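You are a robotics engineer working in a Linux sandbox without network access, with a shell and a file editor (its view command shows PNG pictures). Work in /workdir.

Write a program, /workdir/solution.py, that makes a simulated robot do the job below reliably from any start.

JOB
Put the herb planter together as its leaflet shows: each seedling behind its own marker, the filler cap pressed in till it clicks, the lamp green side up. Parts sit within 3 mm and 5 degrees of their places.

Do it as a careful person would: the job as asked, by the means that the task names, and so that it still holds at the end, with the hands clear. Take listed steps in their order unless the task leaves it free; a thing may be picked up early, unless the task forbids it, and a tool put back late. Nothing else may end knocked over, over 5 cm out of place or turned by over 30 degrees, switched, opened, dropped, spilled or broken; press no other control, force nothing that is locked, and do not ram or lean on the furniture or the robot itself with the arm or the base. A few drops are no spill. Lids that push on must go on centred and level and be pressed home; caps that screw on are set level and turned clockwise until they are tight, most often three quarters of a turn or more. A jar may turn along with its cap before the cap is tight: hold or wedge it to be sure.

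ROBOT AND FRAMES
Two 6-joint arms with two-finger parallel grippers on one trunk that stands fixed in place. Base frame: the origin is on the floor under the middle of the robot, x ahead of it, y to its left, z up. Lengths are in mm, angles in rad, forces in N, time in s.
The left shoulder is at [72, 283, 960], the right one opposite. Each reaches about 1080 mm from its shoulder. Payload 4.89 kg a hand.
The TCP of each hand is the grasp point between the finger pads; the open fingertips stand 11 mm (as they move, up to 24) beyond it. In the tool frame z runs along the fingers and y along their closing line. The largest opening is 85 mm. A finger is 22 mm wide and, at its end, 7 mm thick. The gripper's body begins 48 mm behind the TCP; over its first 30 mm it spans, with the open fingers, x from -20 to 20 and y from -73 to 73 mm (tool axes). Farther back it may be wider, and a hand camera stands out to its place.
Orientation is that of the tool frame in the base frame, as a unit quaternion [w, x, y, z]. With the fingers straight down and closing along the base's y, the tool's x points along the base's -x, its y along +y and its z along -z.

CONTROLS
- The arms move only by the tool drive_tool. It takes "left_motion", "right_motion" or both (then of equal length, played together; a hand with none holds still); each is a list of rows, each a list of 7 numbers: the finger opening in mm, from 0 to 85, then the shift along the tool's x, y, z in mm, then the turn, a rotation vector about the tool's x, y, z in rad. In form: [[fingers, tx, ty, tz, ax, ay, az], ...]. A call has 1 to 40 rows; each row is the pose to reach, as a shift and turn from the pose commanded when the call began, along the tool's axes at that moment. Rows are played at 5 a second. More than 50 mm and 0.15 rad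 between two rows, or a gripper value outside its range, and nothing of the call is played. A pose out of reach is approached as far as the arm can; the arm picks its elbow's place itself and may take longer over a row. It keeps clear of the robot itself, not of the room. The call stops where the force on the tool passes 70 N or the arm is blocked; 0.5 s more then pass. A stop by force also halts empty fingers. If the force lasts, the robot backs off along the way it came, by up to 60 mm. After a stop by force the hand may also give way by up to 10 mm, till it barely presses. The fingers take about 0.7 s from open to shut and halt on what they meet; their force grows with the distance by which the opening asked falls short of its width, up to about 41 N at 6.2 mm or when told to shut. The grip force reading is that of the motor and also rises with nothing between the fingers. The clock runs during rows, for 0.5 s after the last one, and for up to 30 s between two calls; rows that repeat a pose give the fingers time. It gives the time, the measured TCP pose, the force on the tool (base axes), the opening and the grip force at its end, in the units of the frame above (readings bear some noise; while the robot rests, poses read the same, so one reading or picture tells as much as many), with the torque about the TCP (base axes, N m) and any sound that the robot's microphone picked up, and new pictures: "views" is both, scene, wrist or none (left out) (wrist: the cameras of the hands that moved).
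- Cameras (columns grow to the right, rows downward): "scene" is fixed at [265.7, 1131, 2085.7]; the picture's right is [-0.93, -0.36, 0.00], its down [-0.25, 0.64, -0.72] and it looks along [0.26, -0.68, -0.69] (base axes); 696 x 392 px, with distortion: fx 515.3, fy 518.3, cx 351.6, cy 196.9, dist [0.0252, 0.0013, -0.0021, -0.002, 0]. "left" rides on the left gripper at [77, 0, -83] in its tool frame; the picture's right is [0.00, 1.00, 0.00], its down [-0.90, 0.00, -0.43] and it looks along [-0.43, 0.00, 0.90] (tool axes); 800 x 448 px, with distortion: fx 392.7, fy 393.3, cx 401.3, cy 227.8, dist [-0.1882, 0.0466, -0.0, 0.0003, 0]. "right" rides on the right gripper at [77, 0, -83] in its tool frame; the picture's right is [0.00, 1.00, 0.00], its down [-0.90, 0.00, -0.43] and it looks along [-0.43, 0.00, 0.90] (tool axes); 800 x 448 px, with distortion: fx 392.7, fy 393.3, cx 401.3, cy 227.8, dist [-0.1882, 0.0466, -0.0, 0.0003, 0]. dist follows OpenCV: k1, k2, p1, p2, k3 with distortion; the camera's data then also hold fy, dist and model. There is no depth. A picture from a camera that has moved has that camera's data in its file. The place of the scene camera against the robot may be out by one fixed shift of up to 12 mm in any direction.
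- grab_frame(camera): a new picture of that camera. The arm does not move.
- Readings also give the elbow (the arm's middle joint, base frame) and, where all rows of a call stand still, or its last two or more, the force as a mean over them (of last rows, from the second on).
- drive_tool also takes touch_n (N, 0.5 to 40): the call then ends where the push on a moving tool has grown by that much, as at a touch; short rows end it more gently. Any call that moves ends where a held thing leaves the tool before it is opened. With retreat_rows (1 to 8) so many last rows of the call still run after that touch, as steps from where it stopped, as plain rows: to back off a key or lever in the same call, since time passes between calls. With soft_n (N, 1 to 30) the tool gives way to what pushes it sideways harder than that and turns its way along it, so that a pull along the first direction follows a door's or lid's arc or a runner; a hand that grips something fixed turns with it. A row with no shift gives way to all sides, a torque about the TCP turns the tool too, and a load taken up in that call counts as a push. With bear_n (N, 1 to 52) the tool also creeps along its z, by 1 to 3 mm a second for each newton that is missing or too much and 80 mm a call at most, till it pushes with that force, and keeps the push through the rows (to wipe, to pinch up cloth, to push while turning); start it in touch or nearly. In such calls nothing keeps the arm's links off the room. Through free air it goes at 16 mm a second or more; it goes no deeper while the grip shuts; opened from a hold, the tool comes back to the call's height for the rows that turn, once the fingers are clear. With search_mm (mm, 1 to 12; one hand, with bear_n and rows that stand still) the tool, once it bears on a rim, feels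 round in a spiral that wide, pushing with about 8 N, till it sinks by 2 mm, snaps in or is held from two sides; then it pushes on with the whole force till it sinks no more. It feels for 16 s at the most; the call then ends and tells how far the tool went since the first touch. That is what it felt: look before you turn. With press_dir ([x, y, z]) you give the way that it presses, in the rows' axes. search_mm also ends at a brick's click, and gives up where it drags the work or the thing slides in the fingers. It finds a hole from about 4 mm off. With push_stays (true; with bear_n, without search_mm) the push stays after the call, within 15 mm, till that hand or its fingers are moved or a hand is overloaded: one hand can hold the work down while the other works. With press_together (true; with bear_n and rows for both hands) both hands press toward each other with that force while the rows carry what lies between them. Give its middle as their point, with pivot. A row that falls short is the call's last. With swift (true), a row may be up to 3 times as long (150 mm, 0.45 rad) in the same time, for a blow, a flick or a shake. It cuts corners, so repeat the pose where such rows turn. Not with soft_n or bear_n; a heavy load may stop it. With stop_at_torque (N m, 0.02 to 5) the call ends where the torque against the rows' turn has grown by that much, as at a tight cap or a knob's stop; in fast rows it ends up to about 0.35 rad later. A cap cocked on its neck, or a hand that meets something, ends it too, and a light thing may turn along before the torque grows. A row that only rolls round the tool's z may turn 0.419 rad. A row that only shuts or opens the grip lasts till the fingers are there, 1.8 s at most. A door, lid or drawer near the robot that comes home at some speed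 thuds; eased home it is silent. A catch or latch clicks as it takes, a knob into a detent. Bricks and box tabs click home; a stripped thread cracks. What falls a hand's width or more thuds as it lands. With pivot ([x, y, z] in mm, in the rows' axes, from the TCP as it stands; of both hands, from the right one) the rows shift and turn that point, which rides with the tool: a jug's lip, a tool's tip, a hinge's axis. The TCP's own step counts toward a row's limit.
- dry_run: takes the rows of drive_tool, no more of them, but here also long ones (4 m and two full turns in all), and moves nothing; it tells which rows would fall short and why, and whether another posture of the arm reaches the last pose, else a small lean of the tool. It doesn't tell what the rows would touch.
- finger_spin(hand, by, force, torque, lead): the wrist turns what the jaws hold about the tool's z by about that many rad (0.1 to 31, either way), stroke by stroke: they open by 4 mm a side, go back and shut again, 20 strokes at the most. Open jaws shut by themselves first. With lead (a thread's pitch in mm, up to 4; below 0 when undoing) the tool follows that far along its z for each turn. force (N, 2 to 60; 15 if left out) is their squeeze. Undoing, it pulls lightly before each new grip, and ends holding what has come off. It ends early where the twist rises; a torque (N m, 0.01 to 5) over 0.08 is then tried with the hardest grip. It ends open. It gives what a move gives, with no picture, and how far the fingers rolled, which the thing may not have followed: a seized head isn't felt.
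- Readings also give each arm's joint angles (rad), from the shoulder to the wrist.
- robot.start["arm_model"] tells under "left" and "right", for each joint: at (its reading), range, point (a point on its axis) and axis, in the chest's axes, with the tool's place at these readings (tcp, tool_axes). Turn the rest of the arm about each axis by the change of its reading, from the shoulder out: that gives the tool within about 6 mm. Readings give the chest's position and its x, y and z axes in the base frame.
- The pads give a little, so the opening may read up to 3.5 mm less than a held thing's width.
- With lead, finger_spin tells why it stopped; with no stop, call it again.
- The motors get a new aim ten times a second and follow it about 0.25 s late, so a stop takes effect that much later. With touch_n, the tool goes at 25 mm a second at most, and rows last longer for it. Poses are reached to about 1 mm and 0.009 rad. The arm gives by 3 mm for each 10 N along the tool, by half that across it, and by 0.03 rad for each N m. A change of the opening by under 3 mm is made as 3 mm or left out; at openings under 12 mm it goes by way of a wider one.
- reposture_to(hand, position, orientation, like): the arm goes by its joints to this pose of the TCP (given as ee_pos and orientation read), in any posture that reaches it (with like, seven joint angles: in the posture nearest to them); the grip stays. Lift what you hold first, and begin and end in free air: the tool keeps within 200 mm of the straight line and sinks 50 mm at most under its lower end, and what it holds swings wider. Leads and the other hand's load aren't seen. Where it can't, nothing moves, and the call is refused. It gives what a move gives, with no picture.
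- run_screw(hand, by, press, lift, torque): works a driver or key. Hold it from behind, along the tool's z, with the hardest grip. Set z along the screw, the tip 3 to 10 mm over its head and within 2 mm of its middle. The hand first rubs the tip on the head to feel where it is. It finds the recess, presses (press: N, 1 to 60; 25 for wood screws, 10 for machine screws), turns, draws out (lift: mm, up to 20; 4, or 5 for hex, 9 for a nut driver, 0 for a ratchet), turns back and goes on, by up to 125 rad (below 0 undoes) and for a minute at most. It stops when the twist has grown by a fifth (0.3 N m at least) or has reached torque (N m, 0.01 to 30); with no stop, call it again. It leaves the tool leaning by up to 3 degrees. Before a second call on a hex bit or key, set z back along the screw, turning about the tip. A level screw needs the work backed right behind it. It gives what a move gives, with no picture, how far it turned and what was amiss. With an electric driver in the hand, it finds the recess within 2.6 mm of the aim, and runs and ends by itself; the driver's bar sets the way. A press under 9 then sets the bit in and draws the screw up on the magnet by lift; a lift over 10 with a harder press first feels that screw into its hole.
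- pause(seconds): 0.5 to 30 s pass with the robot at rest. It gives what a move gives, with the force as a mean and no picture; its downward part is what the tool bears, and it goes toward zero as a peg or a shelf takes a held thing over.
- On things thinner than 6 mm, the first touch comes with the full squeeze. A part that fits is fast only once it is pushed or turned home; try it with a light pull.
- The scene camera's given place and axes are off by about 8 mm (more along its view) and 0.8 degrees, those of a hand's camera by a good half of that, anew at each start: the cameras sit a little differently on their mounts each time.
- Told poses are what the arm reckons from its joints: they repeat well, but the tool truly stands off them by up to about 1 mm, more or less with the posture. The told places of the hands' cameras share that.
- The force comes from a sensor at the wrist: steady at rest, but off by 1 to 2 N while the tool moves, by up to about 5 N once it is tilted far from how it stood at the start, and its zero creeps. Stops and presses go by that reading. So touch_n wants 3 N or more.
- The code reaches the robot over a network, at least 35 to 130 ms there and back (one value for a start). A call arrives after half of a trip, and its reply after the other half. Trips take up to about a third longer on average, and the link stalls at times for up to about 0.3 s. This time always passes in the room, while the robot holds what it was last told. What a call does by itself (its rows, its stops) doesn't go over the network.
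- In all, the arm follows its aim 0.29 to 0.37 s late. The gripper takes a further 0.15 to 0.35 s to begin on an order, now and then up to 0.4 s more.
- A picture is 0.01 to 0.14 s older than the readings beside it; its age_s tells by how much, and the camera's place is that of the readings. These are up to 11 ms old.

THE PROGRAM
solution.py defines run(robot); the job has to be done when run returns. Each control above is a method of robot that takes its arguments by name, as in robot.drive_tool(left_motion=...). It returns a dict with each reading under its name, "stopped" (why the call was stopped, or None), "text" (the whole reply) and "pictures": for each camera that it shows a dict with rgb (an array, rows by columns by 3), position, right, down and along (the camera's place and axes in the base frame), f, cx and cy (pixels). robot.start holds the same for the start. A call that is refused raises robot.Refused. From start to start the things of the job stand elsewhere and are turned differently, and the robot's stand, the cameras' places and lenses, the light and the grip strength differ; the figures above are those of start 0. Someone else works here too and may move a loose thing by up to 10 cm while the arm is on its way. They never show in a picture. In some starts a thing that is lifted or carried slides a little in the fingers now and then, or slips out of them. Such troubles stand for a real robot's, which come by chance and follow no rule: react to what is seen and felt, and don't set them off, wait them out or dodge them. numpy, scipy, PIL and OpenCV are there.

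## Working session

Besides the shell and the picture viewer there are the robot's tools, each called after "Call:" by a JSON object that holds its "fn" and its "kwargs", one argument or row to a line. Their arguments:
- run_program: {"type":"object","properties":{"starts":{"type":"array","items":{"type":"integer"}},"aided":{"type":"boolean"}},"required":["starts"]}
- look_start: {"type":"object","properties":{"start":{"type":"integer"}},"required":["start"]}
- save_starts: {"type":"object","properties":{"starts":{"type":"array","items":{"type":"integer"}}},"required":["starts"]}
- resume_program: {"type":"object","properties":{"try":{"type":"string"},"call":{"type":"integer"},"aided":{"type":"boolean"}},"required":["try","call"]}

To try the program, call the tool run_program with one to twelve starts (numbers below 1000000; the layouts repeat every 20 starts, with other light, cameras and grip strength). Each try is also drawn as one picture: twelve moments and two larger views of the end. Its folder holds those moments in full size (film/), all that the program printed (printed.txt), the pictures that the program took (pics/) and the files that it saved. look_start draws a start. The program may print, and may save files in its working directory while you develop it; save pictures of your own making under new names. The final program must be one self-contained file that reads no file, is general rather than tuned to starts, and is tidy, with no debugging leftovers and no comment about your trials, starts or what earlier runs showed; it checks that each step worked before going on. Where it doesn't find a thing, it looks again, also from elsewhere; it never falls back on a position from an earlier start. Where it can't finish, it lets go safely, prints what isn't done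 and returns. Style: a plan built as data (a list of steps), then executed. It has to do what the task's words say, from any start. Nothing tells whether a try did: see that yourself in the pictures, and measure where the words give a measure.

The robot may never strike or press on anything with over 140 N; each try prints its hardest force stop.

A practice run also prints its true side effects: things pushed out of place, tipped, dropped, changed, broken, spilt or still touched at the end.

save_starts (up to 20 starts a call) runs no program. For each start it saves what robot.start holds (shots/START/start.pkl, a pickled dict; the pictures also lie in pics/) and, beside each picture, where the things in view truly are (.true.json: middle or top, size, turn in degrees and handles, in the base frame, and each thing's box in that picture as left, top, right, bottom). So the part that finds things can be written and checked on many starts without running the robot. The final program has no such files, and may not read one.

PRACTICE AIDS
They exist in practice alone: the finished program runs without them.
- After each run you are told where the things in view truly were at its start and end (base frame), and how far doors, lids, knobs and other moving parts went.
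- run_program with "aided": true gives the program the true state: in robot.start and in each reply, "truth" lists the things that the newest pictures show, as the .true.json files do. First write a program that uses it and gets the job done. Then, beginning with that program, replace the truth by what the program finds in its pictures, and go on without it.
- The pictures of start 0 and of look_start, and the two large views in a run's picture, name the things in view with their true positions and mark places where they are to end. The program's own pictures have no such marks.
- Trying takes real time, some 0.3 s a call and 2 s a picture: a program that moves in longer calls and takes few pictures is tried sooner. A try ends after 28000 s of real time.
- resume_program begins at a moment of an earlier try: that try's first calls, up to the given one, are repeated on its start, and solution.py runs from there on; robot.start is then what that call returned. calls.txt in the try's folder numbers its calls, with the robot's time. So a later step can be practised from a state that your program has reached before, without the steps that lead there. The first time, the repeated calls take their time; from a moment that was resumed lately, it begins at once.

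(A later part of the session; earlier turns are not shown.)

```bash
cd /workdir; grep -v ' view ' runs/030_start216/trace.txt | cut -c1-200 | awk '/STATE.*deck onto/{exit} 1' | grep -v ' call ' | sed -n 1,75p; grep -v ' view \|searched' runs/030_start216/trace.txt | cut -c1-200 | awk '/STATE.*deck onto/{f=1} /STATE.*net cup/{f=0} f' | tail -12
```

```text
   0.0    0 STATE 0 find the parts
   3.9   14   fit#0 deck [0, 1, 2] [ 798.21 -208.92  780.39] d [-1.79  0.08  0.39] [-0.02 -0.17 -0.23] e0.96 c0.96 n612 
   4.3   14   fit#6 deck [0, 1, 2] [ 868.78 -214.3   780.39] d [-1.22  1.7   0.39] [-0.05 -0.07  3.97] e0.58 c0.79 n558 
   4.8   38   fit#8 deck [0, 1, 2, 3, 4, 5] [ 790.08 -207.88  780.21] d [-8.14  1.04 -0.18] [-0.11  0.21  0.03] e0.92 c0.97 n1240 
   4.9   38   fit#9 deck [0, 1, 2, 3, 4, 5] [ 790.07 -207.89  780.19] d [-0.01 -0.   -0.02] [-0.  0. -0.] e0.92 c0.97 n1240 
   4.9   38 CAL right [ 790.07 -207.89  780.19] mount [ 0.54 -3.81  0.89] [ 0.48  0.28 -0.  ]
   8.4   56   fit#10 trough [6, 7, 8] [780.68  50.49 824.99] d [ 1.68  0.49 -0.21] [-0.04  0.06 -0.03] e0.95 c0.99 n279 
   9.3   81   fit#18 trough [6, 7, 8, 9, 10, 11] [789.9   49.73 824.47] d [ 9.23 -0.76 -0.51] [-0.03  0.04 -0.  ] e0.93 c0.99 n610 
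   9.4   81   fit#19 trough [6, 7, 8, 9, 10, 11] [789.91  49.74 824.46] d [ 0.01  0.01 -0.02] [0.   0.01 0.01] e0.93 c0.99 n610 
   9.4   81 CAL left [789.91  49.74 824.46] mount [-2.18  4.58  1.97] [0.08 0.66 0.06]
  18.1   81   fit#21 leaflet [3, 5, 7, 8, 9, 10, 11] [1020.09   77.29  749.83] d [3.09 0.55 0.  ] [0.04 0.51 0.3 ] e0.63 c1.00 n215 
  19.3   81   fit#28 float [0, 1, 2, 3, 4, 5] [ 820.47 -372.51  863.7 ] d [-0.53  1.75 -0.13] [-0.29  0.42  0.  ] e0.83 c0.95 n448 
  21.6   81   fit#32 cup [6, 7, 8, 10, 11] [674.42 329.74 813.26] d [ 0.42 -0.26  0.43] [0.26 0.03 0.  ] e0.67 c0.98 n389 
  21.7   81   fit#33 cup [6, 7, 8, 10, 11] [749.54 329.81 812.83] d [ 0.54 -0.19  0.01] [ 0.02 -0.    0.  ] e0.72 c0.89 n436 
  22.4   81   fit#38 sage seedling [6, 7, 8, 9, 10, 11] [674.61 254.75 825.28] d [ 0.61 -0.25 -0.54] [-0.12  0.16  0.  ] e0.73 c0.98 n333 
  22.9   81   fit#39 dill seedling [6, 7, 8, 9, 10, 11] [749.82 254.52 824.8 ] d [ 0.82 -0.48 -1.03] [0.53 0.49 0.  ] e0.68 c0.98 n335 
  23.4   81   fit#40 mint seedling [6, 7, 8, 9, 10, 11] [824.8  254.8  824.64] d [ 0.8  -0.2  -1.18] [-0.09  0.51  0.  ] e0.74 c0.84 n337 
  23.9   81   fit#42 sage marker [6, 7, 8, 10] [674.72 409.95 809.96] d [ 0.72 -1.05  0.14] [-0.17  0.52 -0.74] e0.82 c0.99 n203 
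  24.4   81   fit#43 dill marker [6, 7, 8, 10] [749.9  409.88 809.36] d [ 0.9  -1.12 -0.47] [-0.13  0.46 -0.29] e0.83 c0.82 n250 
  25.2   81   fit#45 mint marker [6, 7, 8, 10] [824.78 410.06 809.24] d [ 0.78 -0.94 -0.59] [-0.13  0.12  0.01] e0.71 c0.86 n239 
  25.4   81   fit#46 cap [0, 1, 4, 5] [ 904.34 -369.73  777.98] d [-0.66  1.53  1.15] [-0.01 -0.09  0.  ] e0.68 c0.75 n146 
  29.1   81   fit#63 lamp [0, 1, 2, 3, 4, 5] [ 789.75 -319.69  786.65] d [-3.25  2.57  0.83] [-0.13  0.04 -0.18] e0.89 c0.78 n1268 
  29.3   81   fit#64 lamp [0, 1, 2, 3, 4, 5] [ 809.56 -319.74  786.67] d [-4.44  2.52  0.84] [-0.14  0.06  8.61] e0.74 c0.72 n1260 
  36.8   81   searched cup 2 0
  45.9   81   fit#77 cup [6, 7, 8, 10, 11] [674.33 329.72 813.3 ] d [-1.17 -1.78  0.47] [ 0.29 -0.08  0.  ] e0.68 c1.00 n383 
  45.9   81   fit#78 cup [6, 7, 10] [1015.33  383.06  803.73] d [ 2.33 -2.44 -1.1 ] [ 0.56 -5.68  0.  ] e0.59 c0.65 n229 
  46.1   81   fit#79 cup [6, 7, 8, 10, 11] [749.48 329.76 812.84] d [ 1.98 -1.74  0.01] [ 0.06 -0.12  0.  ] e0.76 c0.87 n403 
  46.5   81   searched cup 2 3
  47.0  131   fit#85 cup [12, 13, 14] [1019.19  383.21  804.54] d [3.86 0.15 0.81] [-0.61  5.9  -0.  ] e0.84 c0.97 n268 
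  59.9  131   fit#88 post [0, 1, 2, 3, 4, 5] [733.08 102.48 763.27] d [-0.92  3.74 -1.56] [ 0.21 -0.    0.09] e0.67 c0.70 n324 
  60.2  131   fit#90 post [0, 1, 2, 3, 4, 5] [733.26 -88.14 762.53] d [-0.74  3.12 -2.3 ] [ 0.22 -0.   -0.  ] e0.63 c0.70 n342 
  60.6  131   searched post 2 2
  74.2  131   searched post 2 0
  76.7  210   fit#102 post [15, 16, 17, 20] [ 664.5  -372.88  957.92] d [-0.5  -1.62  1.09] [0.16 0.16 0.  ] e0.77 c0.70 n257 
  76.8  210   fit#103 post [16, 17] [605.37 -95.81 956.85] d [0.37 2.45 0.02] [0.26 0.51 0.  ] e0.61 c0.70 n141 
  76.8  210   fit#104 post [15, 16, 17] [ 608.34 -193.54  956.59] d [ 3.34  0.72 -0.24] [-0.04  3.13  0.  ] e0.56 c0.70 n188 
  78.8  210 STATE 33 float into its tube
  79.1  210 FETCH float [ 820.47 -372.51  863.7 ] right cost 4.3 ((0, 0, -16), 0, 12, 10) tilt 10 slack 196 roll 7
  79.3  222   fit#118 float [27] [ 820.82 -372.48  863.67] d [ 0.34  0.03 -0.02] [-0.01  0.   -0.  ] e0.59 c0.70 n74 
  79.5  229   fit#119 float [28] [ 820.94 -372.51  863.68] d [ 0.12 -0.04  0.01] [-0. -0. -0.] e0.01 c0.06 n74 
  79.5  229 PRINT float into its tube: the float is not where it was
  79.5  232 HUNT float [ 820.82 -372.48  863.67]
  80.0  249   fit#120 deck [30, 31, 32] [ 790.4  -207.05  779.77] d [ 0.33  0.84 -0.43] [-0.01  0.05  0.09] e0.91 c0.97 n499 
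  80.1  249   fit#121 float [30, 31, 32] [ 819.88 -372.83  864.82] d [-0.94 -0.35  1.14] [ 0.11 -0.21  0.  ] e0.73 c0.99 n219 
  80.2  249   fit#122 cap [30, 31, 32] [ 904.94 -369.35  778.38] d [0.6  0.39 0.4 ] [-0. -0.  0.] e0.70 c0.99 n142 
  80.3  249   fit#123 lamp [30, 31, 32] [ 789.93 -318.97  786.32] d [ 0.19  0.72 -0.33] [0.   0.03 0.05] e0.90 c0.95 n636 
  80.4  249   fit#124 post [30, 31, 32] [ 665.98 -369.15  959.1 ] d [1.48 3.72 1.18] [-0.01  0.03 -0.  ] e0.56 c0.70 n233 
  80.4  249 HUNTED float [ 819.88 -372.83  864.82] [-0. -0.  1.] []
  80.4  249   TRUTH float [821.0, -370.0, 811.0] tilt 0 yaw -90.0 mine [ 820.07 -372.74  811.82] 0
  80.4  249 STATE 43 float into its tube
  80.7  249 FETCH float [ 819.88 -372.83  864.82] right cost 4.6 ((0, 0, -16), 0, 12, 10) tilt 10 slack 192 roll -24
  80.8  257   fit#125 float [33] [ 819.52 -371.71  865.21] d [-0.35  1.12  0.39] [-0.01  0.01  0.  ] e0.94 c0.97 n74 
  80.9  263   fit#126 float [34] [ 819.15 -371.39  865.05] d [-0.37  0.32 -0.16] [-0.02  0.01 -0.  ] e0.95 c0.88 n74 
  81.0  263   fit#127 float [33, 34] [ 819.39 -371.55  864.91] d [ 0.24 -0.16 -0.14] [-0.02  0.02 -0.  ] e0.95 c0.94 n149 
  81.1  267   fit#128 float [35] [-2.42 -1.29 -1.25] d [ 0.18 -1.29 -0.08] [-0.38 -0.14  0.07] e0.86 c0.79 n76 HAND
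  81.5  275   fit#129 float [36, 37] [-2.71 -1.36 -0.86] d [-0.12 -1.36  0.32] [-0.23 -0.51  0.04] e0.81 c0.89 n153 HAND
  82.6  275   fit#165 trough [36, 37] [791.15  48.16 825.25] d [ 1.23 -1.58  0.8 ] [-0.01 -0.08 -0.11] e0.90 c0.98 n129 
  82.7  278   fit#166 float [36, 38] [-2.73 -1.36 -0.88] d [-0.13 -1.36  0.3 ] [-0.23 -0.5   0.04] e0.82 c0.89 n153 HAND
  83.8  278   fit#202 trough [36, 38] [791.    48.16 825.38] d [-0.15  0.01  0.13] [-0.02 -0.05 -0.02] e0.89 c0.98 n130 
  83.9  292 LOWERED float left 1.7 early 0.0 side [-0.52 -0.06] tool [ 0.15  0.08 -0.99] roll -2
  84.0  296   fit#203 float [39] [760.17 168.16 861.24] d [ 0.87 -0.1  -0.08] [-0.39  1.   -0.  ] e0.90 c0.97 n49 
  84.4  310   call 67 right {} [790.5, -241.3, 793.4] F [0.6, -0.3, 0.3] w 0.0 50.9 36.4 
  84.5  311   fit#207 deck [42] [-0.06 33.83 14.74] d [ 0.15 -0.57  1.9 ] [-0.05 -1.4  -0.27] e0.42 c0.97 n76 HAND
  85.2  311   SLIDE deck [-0.09 -1.21  5.1 ] [ 1.06 -0.02  0.11]
  85.3  318   fit#243 trough [43] [789.4   48.17 825.46] d [-1.6   0.01  0.07] [-0.   -0.   -0.06] e0.46 c0.96 n49 
  85.5  322   fit#244 deck [44, 45] [-0.39 33.34 18.74] d [-0.02  0.18  0.17] [-0.1  -0.04  0.  ] e0.79 c0.67 n159 HAND
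  86.8  328   call 73 right {'touch_n': 5} [757.0, 48.4, 864.4] F [0.3, -0.2, -1.6] w 0.0 50.9 37.0 
  86.8  334   call 77 right {'touch_n': 5} [757.8, 49.0, 859.3] F [0.1, -0.4, -1.0] w 0.0 50.9 36.6 {'stopped': 'TOUCH'}
  86.9  336   call 78 right {'bear_n': 10} [757.1, 49.6, 856.0] F [-2.2, 0.0, 5.9] w 0.0 50.9 36.7 
  86.9  345   call 79 right {'bear_n': 10, 'search_mm': 3} [756.7, 48.3, 850.8] F [1.1, 0.6, 1.3] w 0.0 50.9 37.1 {'stopped': 'stopped in row 6 (right hand): it sank and bears again, or is held from t
  86.9  345 LOWERED deck left -2.7 early 0.0 side [-0.62 -0.24] tool [ 0.02  0.   -1.  ] roll -115
  86.9  346   call 80 right {} [756.5, 48.2, 850.8] F [0.3, -0.4, 0.0] w 62.0 62.3 0.1 
  87.0  348   fit#280 deck [46] [788.61  47.51 835.73] d [-2.38 -0.65  0.34] [-0.14 -0.12 -0.69] e0.98 c0.79 n145 
```

```bash
cd /workdir; for d in runs/02[3-8]_*; do echo "== $d"; head -c 1500 $d/printed.txt; tail -25 $d/solution.py | head -30 | cut -c1-200 | grep -v '^_wrap\|^    \(every\|things\|done\|pickle\|arms\)' | tail -14; done | head -150; ls runs/020_start12 | grep -v view; cd dev; python sf.py 030_start201 109 110
```

```text
== runs/023_start119
    f = open('trace.txt', 'w')
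    def row(w, d=0.0): return [w, 0, 0, d, 0, 0, 0]
    def rd(o): return '%.2f:%.1f/%.1f%s' % (o['time_s'] - t0, o['left_grip_width'], o['left_finger_force'], '!' if o.get('stopped') else '')
    t0 = 0
    o = robot.dry_run(left_motion=[row(47)])
    print(list(o.keys()), file=f)
    print(o['text'][:400], file=f)
    for k in range(14):
        o = robot.drive_tool(left_motion=[row(47)] * 4, views='none'); t0 = o['time_s']
        out = [rd(o)]
        o = robot.drive_tool(left_motion=[row(30)] * (1 if k % 2 else 4), views='none'); out.append(rd(o))
        for _ in range(4):
            o = robot.pause(seconds=0.5); out.append(rd(o))
        print(k, *out, file=f); f.flush()
== runs/024_start119
def run(robot):
    f = open('trace.txt', 'w')
    def row(w, d=0.0): return [w, 0, 0, d, 0, 0, 0]
    def go(rows):
        return robot.drive_tool(right_motion=rows, views='none')
    sign = 1
    for name, start in (('A', 47), ('C', 33.5)):
      for k in range(90):
        o = go([row(start)] * 4); o = go([row(start)] * 1); t0 = o['time_s']; w0 = o['right_grip_width']
        n = 1 + k % 6
        sign = -sign
        o = go([row(30, sign * 0.7 * (j + 1)) for j in range(n)] if k % 12 < 6 else [row(30)] * n)
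        p = robot.pause(seconds=0.5)
        print(name, 'move' if k % 12 < 6 else 'still', n, w0, '%.2f' % (o['time_s'] - t0), o['right_grip_width'], p['right_grip_width'], file=f); f.flush()
== runs/025_start119
import numpy as np
def run(robot):
    f = open('trace.txt', 'w')
    def row(w, d=0.0): return [w, 0, 0, d, 0, 0, 0]
    def go(rows):
        return robot.drive_tool(left_motion=rows, views='none')
    def rd(o): return '%.1f:%.1f/%.1f%s' % (o['time_s'] - t0, o['left_grip_width'], o['left_finger_force'], '!' if o.get('stopped') else '')
    for ask in (38, 34, 33, 32, 31.5, 31):
        out = []
        for k in range(8):
            o = go([row(47)] * 2); t0 = o['time_s']; w0 = o['left_grip_width']
            o = go([row(ask)] * 4); out.append('%.1f>' % w0 + rd(o))
            if o['stopped']: out.append(rd(robot.pause(seconds=0.5)))
        print(ask, *out, file=f); f.flush()
== runs/026_start119
    f = open('trace.txt', 'w')
    def row(w, d=0.0): return [w, 0, 0, d, 0, 0, 0]
    def go(rows):
        return robot.drive_tool(left_motion=rows, views='none')
    def rd(o): return '%.1f:%.1f/%.1f%s' % (o['time_s'] - t0, o['left_grip_width'], o['left_finger_force'], '!' if o.get('stopped') else '')
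    for asks, count in (((38, 31), 14), ((38, 34.5, 31.5), 10), ((41, 31), 10)):
        out = []
        for k in range(count):
            o = go([row(asks[0])] * 3); out.append(' | %.1f' % o['left_grip_width'])
            for ask in asks[1:]:
                t0 = o['time_s']
                o = go([row(ask)] * 4); out.append(rd(o))
            if o['stopped']: out.append(rd(robot.pause(seconds=0.5)))
        print(asks, *out, file=f); f.flush()
== runs/027_start119
    w, x, y, z = robot.start['left_orientation']; R = Rotation.from_quat([x, y, z, w]).as_matrix()
    for asks, count in (((38, 34.5, 31.5), 12), ((38, 34, 31), 12), ((39, 36, 33, 30), 8)):
        out = []
        for k in range(count):
            o = go([row(asks[0])] * 3); out.append(' | %.1f' % o['left_grip_width'])
            for ask in asks[1:]:
                t0 = o['time_s']
                o = go([row(ask)] * 4); out.append(rd(o))
            if o['stopped']: out.append(rd(robot.pause(seconds=0.5)))
        print(asks, *out, file=f); f.flush()
        go([row(47)] * 3)
        path = [(0, 0, 25), (0, 0, 50), (0, 0, 70), (0, 0, 70), (25, 1.6, 70), (50, 3.2, 70), (74.9, 4.7, 70), (74.9, 4.7, 70), (74.9, 4.7, 70)]
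        if asks[-1] != 30: path += [(74.9, 4.7, h) for h in (55, 40, 25, 15, 8, 3, 0, 0)]
        o = go([row(47, R.T @ p) for p in path]); print(o['left_ee_pos'], file=f)
== runs/028_start119
    w, x, y, z = robot.start['left_orientation']; R = Rotation.from_quat([x, y, z, w]).as_matrix()
    for asks, count in (((38.5, 33), 40), ((36.5, 33), 40), ((38.5, 35.5, 32.4), 36)):
        out = []
        for k in range(count):
            o = go([row(asks[0])] * 3); out.append(' | %.1f' % o['left_grip_width'])
            for ask in asks[1:]:
                t0 = o['time_s']
                o = go([row(ask)] * 4); out.append(rd(o))
            if o['stopped']: out.append(rd(robot.pause(seconds=0.5)))
        print(asks, *out, file=f); f.flush()
        go([row(47)] * 3)
        path = [(0, 0, 25), (0, 0, 50), (0, 0, 70), (0, 0, 70), (25, 1.6, 70), (50, 3.2, 70), (74.9, 4.7, 70), (74.9, 4.7, 70), (74.9, 4.7, 70)]
        if len(asks) != 3: path += [(74.9, 4.7, h) for h in (55, 40, 25, 15, 8, 3, 0, 0)]
        o = go([row(47, R.T @ p) for p in path]); print(o['left_ee_pos'], file=f)
calls.txt
film
film.png
fits.pkl
pics
printed.txt
solution.py
trace.txt
```

```bash
cd /workdir; ls; wc -l src/*.py dev/*.py; ls runs | tail -20
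```

```text
build.sh
dev
pics
runs
shots
solution.py
src
start0
v
   120 src/a_geometry.py
   325 src/b_shapes.py
   261 src/c_vision.py
   160 src/d_arms.py
   305 src/e_bench.py
   551 src/f_steps.py
    61 dev/base.py
     8 dev/crop.py
     5 dev/e1.py
     6 dev/e10.py
    35 dev/e2.py
    37 dev/e2b.py
    33 dev/e3.py
    16 dev/e4.py
     9 dev/e5.py
    20 dev/e6.py
    34 dev/e7.py
     8 dev/e8.py
    24 dev/e9.py
    36 dev/fit0.py
   125 dev/hooks.py
    48 dev/lib.py
   132 dev/mock.py
    10 dev/refine.py
    15 dev/refit.py
    21 dev/sf.py
     6 dev/sub.py
     6 dev/sv.py
     6 dev/t1.py
    22 dev/t10.py
    15 dev/t11.py
    13 dev/t12.py
    25 dev/t13.py
    16 dev/t14.py
     8 dev/t15.py
    24 dev/t2.py
    23 dev/t3.py
    52 dev/t4.py
    11 dev/t5.py
    22 dev/t6.py
    31 dev/t7.py
    31 dev/t8.py
    23 dev/t9.py
  2739 total
021_start116
021_start119
022_start100
022_start101
022_start102
022_start119
023_start119
024_start119
025_start119
026_start119
027_start119
028_start119
029_start201
029_start202
029_start204
029_start209
029_start213
029_start216
030_start201
030_start216
```

```bash
cd /workdir; cat src/a_geometry.py src/b_shapes.py
```

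```text
"""Puts the herb planter together as its leaflet shows.

Parts are found by fitting edge models to the hand cameras' pictures, grips and
routes are chosen against a model of the hand and the table top, and each step
of PLAN is looked at before the next one begins. Lengths are in mm, forces in N,
angles in degrees unless a name says otherwise; poses are 4 x 4 matrices.
"""
from collections import Counter, namedtuple
from copy import copy
from functools import lru_cache
from itertools import product

import cv2
import numpy as np
from scipy.spatial.transform import Rotation

# ---------------------------------------------------------------- geometry

X, Y, Z = np.eye(3)


class Trouble(Exception):
    """A step did not go as planned."""


def pose(axes=np.eye(3), at=(0, 0, 0)):
    made = np.eye(4)
    made[:3, :3], made[:3, 3] = axes, at
    return made


def shift(x=0.0, y=0.0, z=0.0):
    return pose(at=(x, y, z))


def twist(radians):
    """The pose that turns by a rotation vector."""
    return pose(cv2.Rodrigues(np.asarray(radians, float))[0])


def turn(axis, degrees):
    return twist(axis * np.radians(degrees))


def inverse(frame):
    return np.linalg.inv(frame)


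def carry(frame, points):
    return np.asarray(points) @ frame[:3, :3].T + frame[:3, 3]


def unit(vectors):
    return vectors / (np.linalg.norm(vectors, axis=-1, keepdims=True) + 1e-12)


def dot(a, b):
    return np.sum(a * b, axis=-1)


def rotvec(frame):
    return Rotation.from_matrix(frame[:3, :3]).as_rotvec()


def angle(a, b):
    return np.degrees(np.arccos(np.clip(unit(a) @ unit(b), -1, 1)))


def apart(a, b):
    return np.linalg.norm(a[:3, 3] - b[:3, 3])


def turned(a, b):
    return np.degrees(np.linalg.norm(rotvec(inverse(a) @ b)))


def about(point, rotation):
    """The motion that turns about a point."""
    return shift(*point) @ rotation @ shift(*-np.asarray(point))


def swing(a, b):
    """The shortest turn from one direction to another."""
    axis = np.cross(a, b)
    return turn(unit(axis) if np.linalg.norm(axis) > 1e-9 else X, angle(a, b))


def levelled(frame):
    return pose((swing(frame[:3, 2], Z) @ frame)[:3, :3], frame[:3, 3])


def circle(x, y, radius, count):
    """Points of a circle with their outward normals."""
    around = (np.arange(count) + 0.5) * 2 * np.pi / count
    normals = np.c_[np.cos(around), np.sin(around), np.zeros(count)]
    return np.array([x, y, 0]) + radius * normals, normals


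def oblong(x, y, length, width, corner, step):
    """Points of a rectangle's straight sides with their outward normals."""
    points, normals = [], []
    for normal, out, run in ((X, length, width), (-X, length, width),
                             (Y, width, length), (-Y, width, length)):
        half = run / 2 - corner
        for along in np.linspace(-half, half, max(1, int(2 * half / step)) + 2)[1:-1]:
            points.append([x, y, 0] + normal * out / 2 + np.cross(Z, normal) * along)
            normals.append(normal)
    return np.array(points), np.array(normals)


def hole(outline):
    return outline[0], -outline[1]


def box_points(low, high, step):
    """Points on the faces of a box."""
    counts = [int(np.ceil((b - a) / step)) + 1 for a, b in zip(low, high)]
    grid = np.stack(np.meshgrid(*map(np.linspace, low, high, counts)), -1).reshape(-1, 3)
    return grid[(np.isclose(grid, low) | np.isclose(grid, high)).any(axis=1)]


# ---------------------------------------------------------------- the parts

class Shape:
    """A part's edges, colours and bulk. The origin is the middle of its top, z is up."""

    def __init__(self, height, stands, socket=0, lies=(), rounded=False, half_turn=False):
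        self.height = height
        self.stands = stands        # heights of its foot over the table, as it is laid out
        self.socket = socket        # how far its holder on a board comes up its side
        self.lies = lies            # how far its z may lean, about its x, once it has fallen
        self.rounded = rounded      # the same all round its z
        self.half_turn = half_turn  # the same after half a turn about its z
        self.creases = np.zeros((0, 17))
        self.limbs = np.zeros((0, 3))
        self.patches = []
        self.solids = []
        self.leafy = False          # its last solid is foliage, which hides little
        self.skin = np.zeros((0, 3))

    def crease(self, points, along, face, other, out, weight, fall):
        """Edges between two faces; weight counts where both show, fall is 1 if it darkens outward."""
        columns = [np.broadcast_to(c, (len(points), 3)) for c in (points, along, face, other, out)]
        rows = np.column_stack(columns + [np.full(len(points), v) for v in (weight, fall)])
        self.creases = np.vstack([self.creases, rows])

    def rim(self, outline, z, face=Z, weight=0.5, fall=0):
        points, normals = outline
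        self.crease(points + z * Z, np.cross(Z, normals), face, normals, normals, weight, fall)

    def paint(self, outline, z, face=None, fall=0):
        points, normals = outline
        face, out = (normals, -Z) if face is None else (face, normals)
        self.crease(points + z * Z, np.cross(Z, normals), face, face, out, 1, fall)

    def corners(self, length, width, heights):
        for a in (-1, 1):
            for b in (-1, 1):
                points = np.array([[a * length / 2, b * width / 2, z] for z in heights])
                self.crease(points, Z, b * Y, a * X, a * X, 0, 0)

    def block(self, length, width, top, foot, x=0, y=0, corner=0, taper=0):
        self.solids.append((x, y, length / 2, width / 2, corner, top, foot, taper))
        points = box_points((x - length / 2, y - width / 2, foot),
                            (x + length / 2, y + width / 2, top), max(9, length / 14))
        self.skin = np.vstack([self.skin, points])

    def rod(self, radius, top, foot, foot_radius=None, x=0, y=0, step=None):
        """A cylinder or cone; with step its outline is looked for in pictures too."""
        taper = 0 if foot_radius is None else (radius - foot_radius) / (top - foot)
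        self.solids.append((x, y, radius, radius, radius, top, foot, taper))
        for z in np.linspace(top, foot, int((top - foot) / 12) + 2):
            ring = circle(x, y, radius - taper * (top - z), 10)[0] + z * Z
            self.skin = np.vstack([self.skin, ring])
        if step:
            z = np.arange(top - step / 2, foot, -step)
            rows = np.c_[z, radius - taper * (top - z), np.full(len(z), taper)]
            self.limbs = np.vstack([self.limbs, rows])

    def colour(self, name, points, normals):
        self.patches.append((name, np.asarray(points, float),
                             np.broadcast_to(normals, np.shape(points))))

    def resting(self, lean, yaw):
        """Its pose with its middle over the origin and its lowest point at height zero."""
        at = turn(Z, yaw) @ lean @ shift(z=self.height / 2)
        return shift(z=-carry(at, self.skin)[:, 2].min()) @ at

    def distance(self, points, within, opaque=False):
        """How far points lie outside the part; beyond within, it is at least what is told."""
        rough = np.maximum(self.skin.min(axis=0) - points, points - self.skin.max(axis=0)).max(axis=-1)
        close = rough < within
        if close.any():
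            px, py, pz = points[close].T
            solids = self.solids[:-1] if opaque and self.leafy else self.solids
            x, y, half_x, half_y, corner, top, foot, taper = np.array(solids).T[..., None]
            a, b = abs(px - x) - half_x + corner, abs(py - y) - half_y + corner
            side = np.hypot(np.maximum(a, 0), np.maximum(b, 0)) + np.minimum(np.maximum(a, b), 0)
            side += taper * (top - np.clip(pz, foot, top)) - corner
            ends = np.maximum(pz - top, foot - pz)
            outside = np.hypot(np.maximum(side, 0), np.maximum(ends, 0))
            rough[close] = (outside + np.minimum(np.maximum(side, ends), 0)).min(axis=0)
        return rough

    def edges(self, eye):
        """Edge points that face an eye: place, direction, outward way, weight and fall."""
        points, along, face, other, out = (self.creases[:, k:k + 3] for k in range(0, 15, 3))
        sight = unit(eye - points)
        a, b = dot(sight, face), dot(sight, other)
        most, least = np.maximum(a, b), np.minimum(a, b)
        weight = np.where(least < 0, most > 0, (least > 0.3) * self.creases[:, 15])
        rows = [np.column_stack([points, along, out, weight, self.creases[:, 16]])]
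        z, radius, taper = self.limbs.T
        cosine = (radius + taper * (eye[2] - z)) / max(np.hypot(*eye[:2]), 1e-6)
        for way in (-1, 1):
            around = np.arctan2(eye[1], eye[0]) + way * np.arccos(np.clip(cosine, -1, 1))
            out = np.c_[np.cos(around), np.sin(around), 0 * z]
            rows.append(np.column_stack([out * radius[:, None] + z[:, None] * Z,
                                         unit(Z + out * taper[:, None]), out,
                                         abs(cosine) < 0.95, 0 * z]))
        rows = np.vstack(rows)
        rows = rows[rows[:, 9] > 0]
        return rows[:, :3], rows[:, 3:6], rows[:, 6:9], rows[:, 9], rows[:, 10]


BOARD = 8.0
CUP_PITCH, CUP_ROW, SLOT_ROW, POST_SPAN = 72.0, 12.0, -40.0, 131.0
FLOAT_AT, CAP_AT = (-120.0, -32.0), (121.0, -31.0)


def trough_shape():
    shape = Shape(75, [0])
    shape.rim(oblong(0, 0, 300.2, 119.9, 16, 9), -0.9, weight=0, fall=1)
    shape.rim(hole(oblong(0, 0, 290.5, 110.3, 16, 12)), -0.9, weight=0, fall=1)
    for side in (-1, 1):
        shape.rim(hole(circle(side * POST_SPAN, CUP_ROW, 7.2, 20)), -0.7, weight=0, fall=1)
        shape.rim(circle(side * POST_SPAN, CUP_ROW, 12.8, 16), -0.7, weight=0, fall=1)
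        shape.rod(12.5, 0, -75, x=side * POST_SPAN, y=CUP_ROW)
        shape.block(300, 4, 0, -75, y=side * 58)
        shape.block(4, 120, 0, -75, x=side * 148)
    shape.rim(hole(circle(*FLOAT_AT, 14.15, 24)), -35.5, weight=0, fall=1)
    shape.rim(circle(*FLOAT_AT, 17.7, 24), -35.5, weight=0, fall=1)
    shape.rod(17.5, -35.5, -75, x=FLOAT_AT[0], y=FLOAT_AT[1])
    shape.block(300, 120, -70, -75)
    shape.colour('pale', oblong(0, 0, 270, 90, 0, 40)[0], Z)
    return shape


def deck_shape():
    shape = Shape(16, [14])
    outline = oblong(0, 0, 300, 120, 16, 8)
    shape.rim(outline, 0, weight=0)
    shape.rim(outline, -10, face=-Z, weight=0)
    holes = [circle(*FLOAT_AT, 8.27, 14), circle(*CAP_AT, 13.77, 20)]
    holes += [circle(side * POST_SPAN, CUP_ROW, 7.9, 14) for side in (-1, 1)]
    for column in (-CUP_PITCH, 0, CUP_PITCH):
        holes += [circle(column, CUP_ROW, 23.58, 28), oblong(column, SLOT_ROW, 12.76, 4.76, 0.8, 1.8)]
    for outline in holes:
        shape.rim(hole(outline), 0, fall=1)
    shape.block(300, 120, 0, -10, corner=14)
    shape.block(290, 110, -10, -16)
    shape.colour('wood', oblong(0, 0, 280, 105, 0, 35)[0], Z)
    return shape


def lamp_shape():
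    shape = Shape(16, [20], half_turn=True)
    outline = oblong(0, 0, 292, 36, 13, 7)
    shape.rim(outline, 0, weight=0, fall=1)
    shape.rim(outline, -16, face=-Z, weight=0)
    shape.paint(oblong(0, 0, 160.6, 21.6, 0, 3), 0, face=Z, fall=-1)
    for side in (-1, 1):
        shape.rim(hole(circle(side * POST_SPAN, 0, 5.1, 14)), 0, fall=1)
    shape.block(292, 36, 0, -16, corner=13)
    shape.colour('green', oblong(0, 0, 140, 10, 0, 20)[0], Z)
    return shape


def float_shape():
    shape = Shape(106, [BOARD, 0], socket=10, lies=(94,), rounded=True)
    shape.rod(3, 0, -5, 6)
    shape.rod(6, -5, -68, step=3)
    shape.rod(6, -68, -75, 13)
    shape.rod(13, -75, -106, step=3)
    shape.rim(circle(0, 0, 3, 8), 0, weight=0)
    shape.paint(circle(0, 0, 6, 12), -68)
    shape.rim(circle(0, 0, 13, 20), -75, weight=0.3)
    shape.rim(circle(0, 0, 13, 20), -105, face=-Z, weight=0)
    points, normals = circle(0, 0, 4, 5)
    for z in (-15, -30, -45, -60):
        shape.colour('orange', points + z * Z, normals)
    shape.colour('pale', 2.5 * points - 82 * Z, normals)
    return shape


def post_shape():
    shape = Shape(199, [BOARD], socket=26, lies=(90,), rounded=True)
    shape.rod(2, 0, -5, 4.4)
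    shape.rod(4.4, -5, -19, step=3)
    shape.rod(7, -19, -199, step=4)
    shape.rim(circle(0, 0, 7, 14), -19)
    shape.rim(circle(0, 0, 7, 40), -197, face=-Z, weight=0)
    return shape


def cup_shape():
    shape = Shape(55, [BOARD, 0], socket=8, lies=(77, 180), rounded=True)
    shape.rod(28, 0, -10, step=3.3)
    shape.rod(22.7, -10, -55, 17.5, step=5)
    shape.rim(circle(0, 0, 28, 36), 0)
    shape.rim(hole(circle(0, 0, 20.5, 30)), 0, weight=0.7)
    shape.rim(circle(0, 0, 28, 36), -10, face=-Z, weight=0)
    shape.rim(circle(0, 0, 17.5, 20), -55, face=-Z, weight=0.3)
    points, normals = circle(0, 0, 27, 12)
    shape.colour('slate', points - 5 * Z, normals)
    shape.colour('slate', points * 0.9, Z)
    return shape


def seedling_shape(band):
    shape = Shape(68, [BOARD, 0], socket=14, lies=(85,), rounded=True)
    shape.rod(17.5, 0, -22, step=2.5)
    shape.rod(17, -22, -68, 13, step=6)
    shape.rod(20, 42, 8, 9)
    shape.leafy = True
    shape.rim(circle(0, 0, 17.5, 30), 0, weight=1)
    shape.paint(circle(0, 0, 17.5, 30), -22)
    points, normals = circle(0, 0, 17.5, 16)
    for z in (-5, -17):
        shape.colour(band, points + z * Z, normals)
    return shape


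def marker_shape(tint):
    shape = Shape(50, [10], socket=22, lies=(90,), half_turn=True)
    shape.block(38, 3, 0, -26)
    shape.block(12, 3, -26, -50)
    points, normals = oblong(0, 0, 38, 3, 0.4, 0.7)
    kept = (normals[:, 0] != 0) | (np.arange(len(points)) % 3 == 0)
    shape.rim((points[kept], normals[kept]), 0, weight=0.3)
    kept &= abs(points[:, 0]) > 7
    shape.rim((points[kept], normals[kept]), -26, face=-Z, weight=0)
    shape.corners(38, 3, np.arange(-2, -25, -2.5))
    shape.corners(12, 3, np.arange(-28, -44, -2))
    shape.rim(oblong(0, 0, 4, 3, 0.4, 0.5), -50, face=-Z, weight=0)
    for side in (-1, 1):
        shape.colour(tint, [[x, 1.5 * side, z] for x in (-14, -5, 5, 14) for z in (-4, -22)], side * Y)
    shape.colour(tint, [[x, 0, 0] for x in (-14, -5, 5, 14)], Z)
    return shape


def cap_shape():
    shape = Shape(19, [BOARD, 0], socket=6, lies=(180, 90), rounded=True)
    shape.rod(16, 0, -2, 18)
    shape.rod(18, -2, -12.5, step=3)
    shape.rod(13.5, -12.5, -19)
    shape.rim(circle(0, 0, 16, 36), 0)
    shape.rim(circle(0, 0, 18, 36), -12.5, face=-Z, weight=0)
    shape.colour('blue', circle(0, 0, 12, 8)[0], Z)
    shape.colour('blue', circle(0, 0, 16, 8)[0] - 12.5 * Z, -Z)
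    points, normals = circle(0, 0, 18, 8)
    shape.colour('blue', points - 7 * Z, normals)
    return shape


def leaflet_shape():
    """The standing leaflet, from the middle of its lower edge; it leans back along y."""
    shape = Shape(0, [0])
    lean = turn(X, 60)
    points, normals = oblong(0, 155, 425, 310, 0, 14)
    face, out = lean[:3, 2], normals @ lean[:3, :3].T
    shape.crease(carry(lean, points), np.cross(face, out), face, face, out, 1, 0)
    for z in range(0, 270, 30):
        shape.block(425, 200 - 0.58 * z, z + 30, z, y=100 + 0.29 * z)
    shape.colour('pale', carry(lean, oblong(0, 155, 410, 295, 0, 50)[0]), face)
    return shape


def holder_shape():
    """What a part stands in on its board."""
    shape = Shape(30, [], rounded=True)
    shape.rod(19, 0, -30)
    return shape


HERBS = {'sage': 'purple', 'dill': 'yellow', 'mint': 'red'}
SHAPES = {'trough': trough_shape(), 'deck': deck_shape(), 'lamp': lamp_shape(),
          'float': float_shape(), 'post': post_shape(), 'cup': cup_shape(), 'cap': cap_shape(),
          'leaflet': leaflet_shape(), 'holder': holder_shape(),
          **{f'{herb} seedling': seedling_shape(tint) for herb, tint in HERBS.items()},
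          **{f'{herb} marker': marker_shape(tint) for herb, tint in HERBS.items()}}


class Thing:
    """A part on the table: what it is and where it was last seen."""

    def __init__(self, kind, at=None):
        self.kind, self.shape, self.at = kind, SHAPES[kind], at
        self.family = kind.split()[-1]
        self.home = None       # where it was last picked up
        self.fitted = False    # it is a part of the planter now
        self.doubtful = False  # it has to be looked for before anything else is done

    def distance(self, points, within=0, opaque=False):
        return self.shape.distance(carry(inverse(self.at), points), within, opaque)

    @property
    def middle(self):
        return self.at[:3, 3] - self.at[:3, 2] * self.shape.height / 2

    @property
    def skin(self):
        return carry(self.at, self.shape.skin)


# ---------------------------------------------------------------- the hand

DOWN = pose(np.diag([-1.0, 1.0, -1.0]))
LENS = shift(76.8, 0, -83) @ turn(Y, -25.48) @ turn(Z, 90)
HAND_BODY = [((-20, -38, -78), (20, 38, -48)), ((-38, -40, -150), (38, 40, -78)),
             ((55, -24, -128), (103, 24, -74)), ((-58, -24, -110), (-28, 24, -74))]


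def fingertip(opening):
    """How far the fingertips stand beyond the TCP."""
    return np.sqrt(57 ** 2 - (opening / 2 - 5.3) ** 2) - 32.3


def finger_boxes(opening):
    """Both fingers as boxes, the pads and their backs first."""
    tip, inner = fingertip(opening), opening / 2
    one = [((-11, inner, tip - 38), (11, inner + 7, tip)),
           ((-7.5, inner + 7, tip - 38), (7.5, inner + 13, tip - 7)),
           ((-14, inner + 4, tip - 58), (14, inner + 24, tip - 38)),
           ((-18, inner * 0.8 + 4, tip - 72), (18, inner * 0.8 + 37, tip - 54)),
           ((-18, 8, -80), (18, inner * 0.4 + 58, tip - 70))]
    return [box for a, b in one for box in ((a, b), ((a[0], -b[1], a[2]), (b[0], -a[1], b[2])))]


@lru_cache(maxsize=None)
def hand_points(opening):
    """Points on the pads, on the fingers' links and on the hand's body."""
    boxes = finger_boxes(opening)
    return [np.vstack([box_points(*box, step) for box in group])
            for group, step in ((boxes[:4], 7.5), (boxes[4:], 14), (HAND_BODY, 16))]
```

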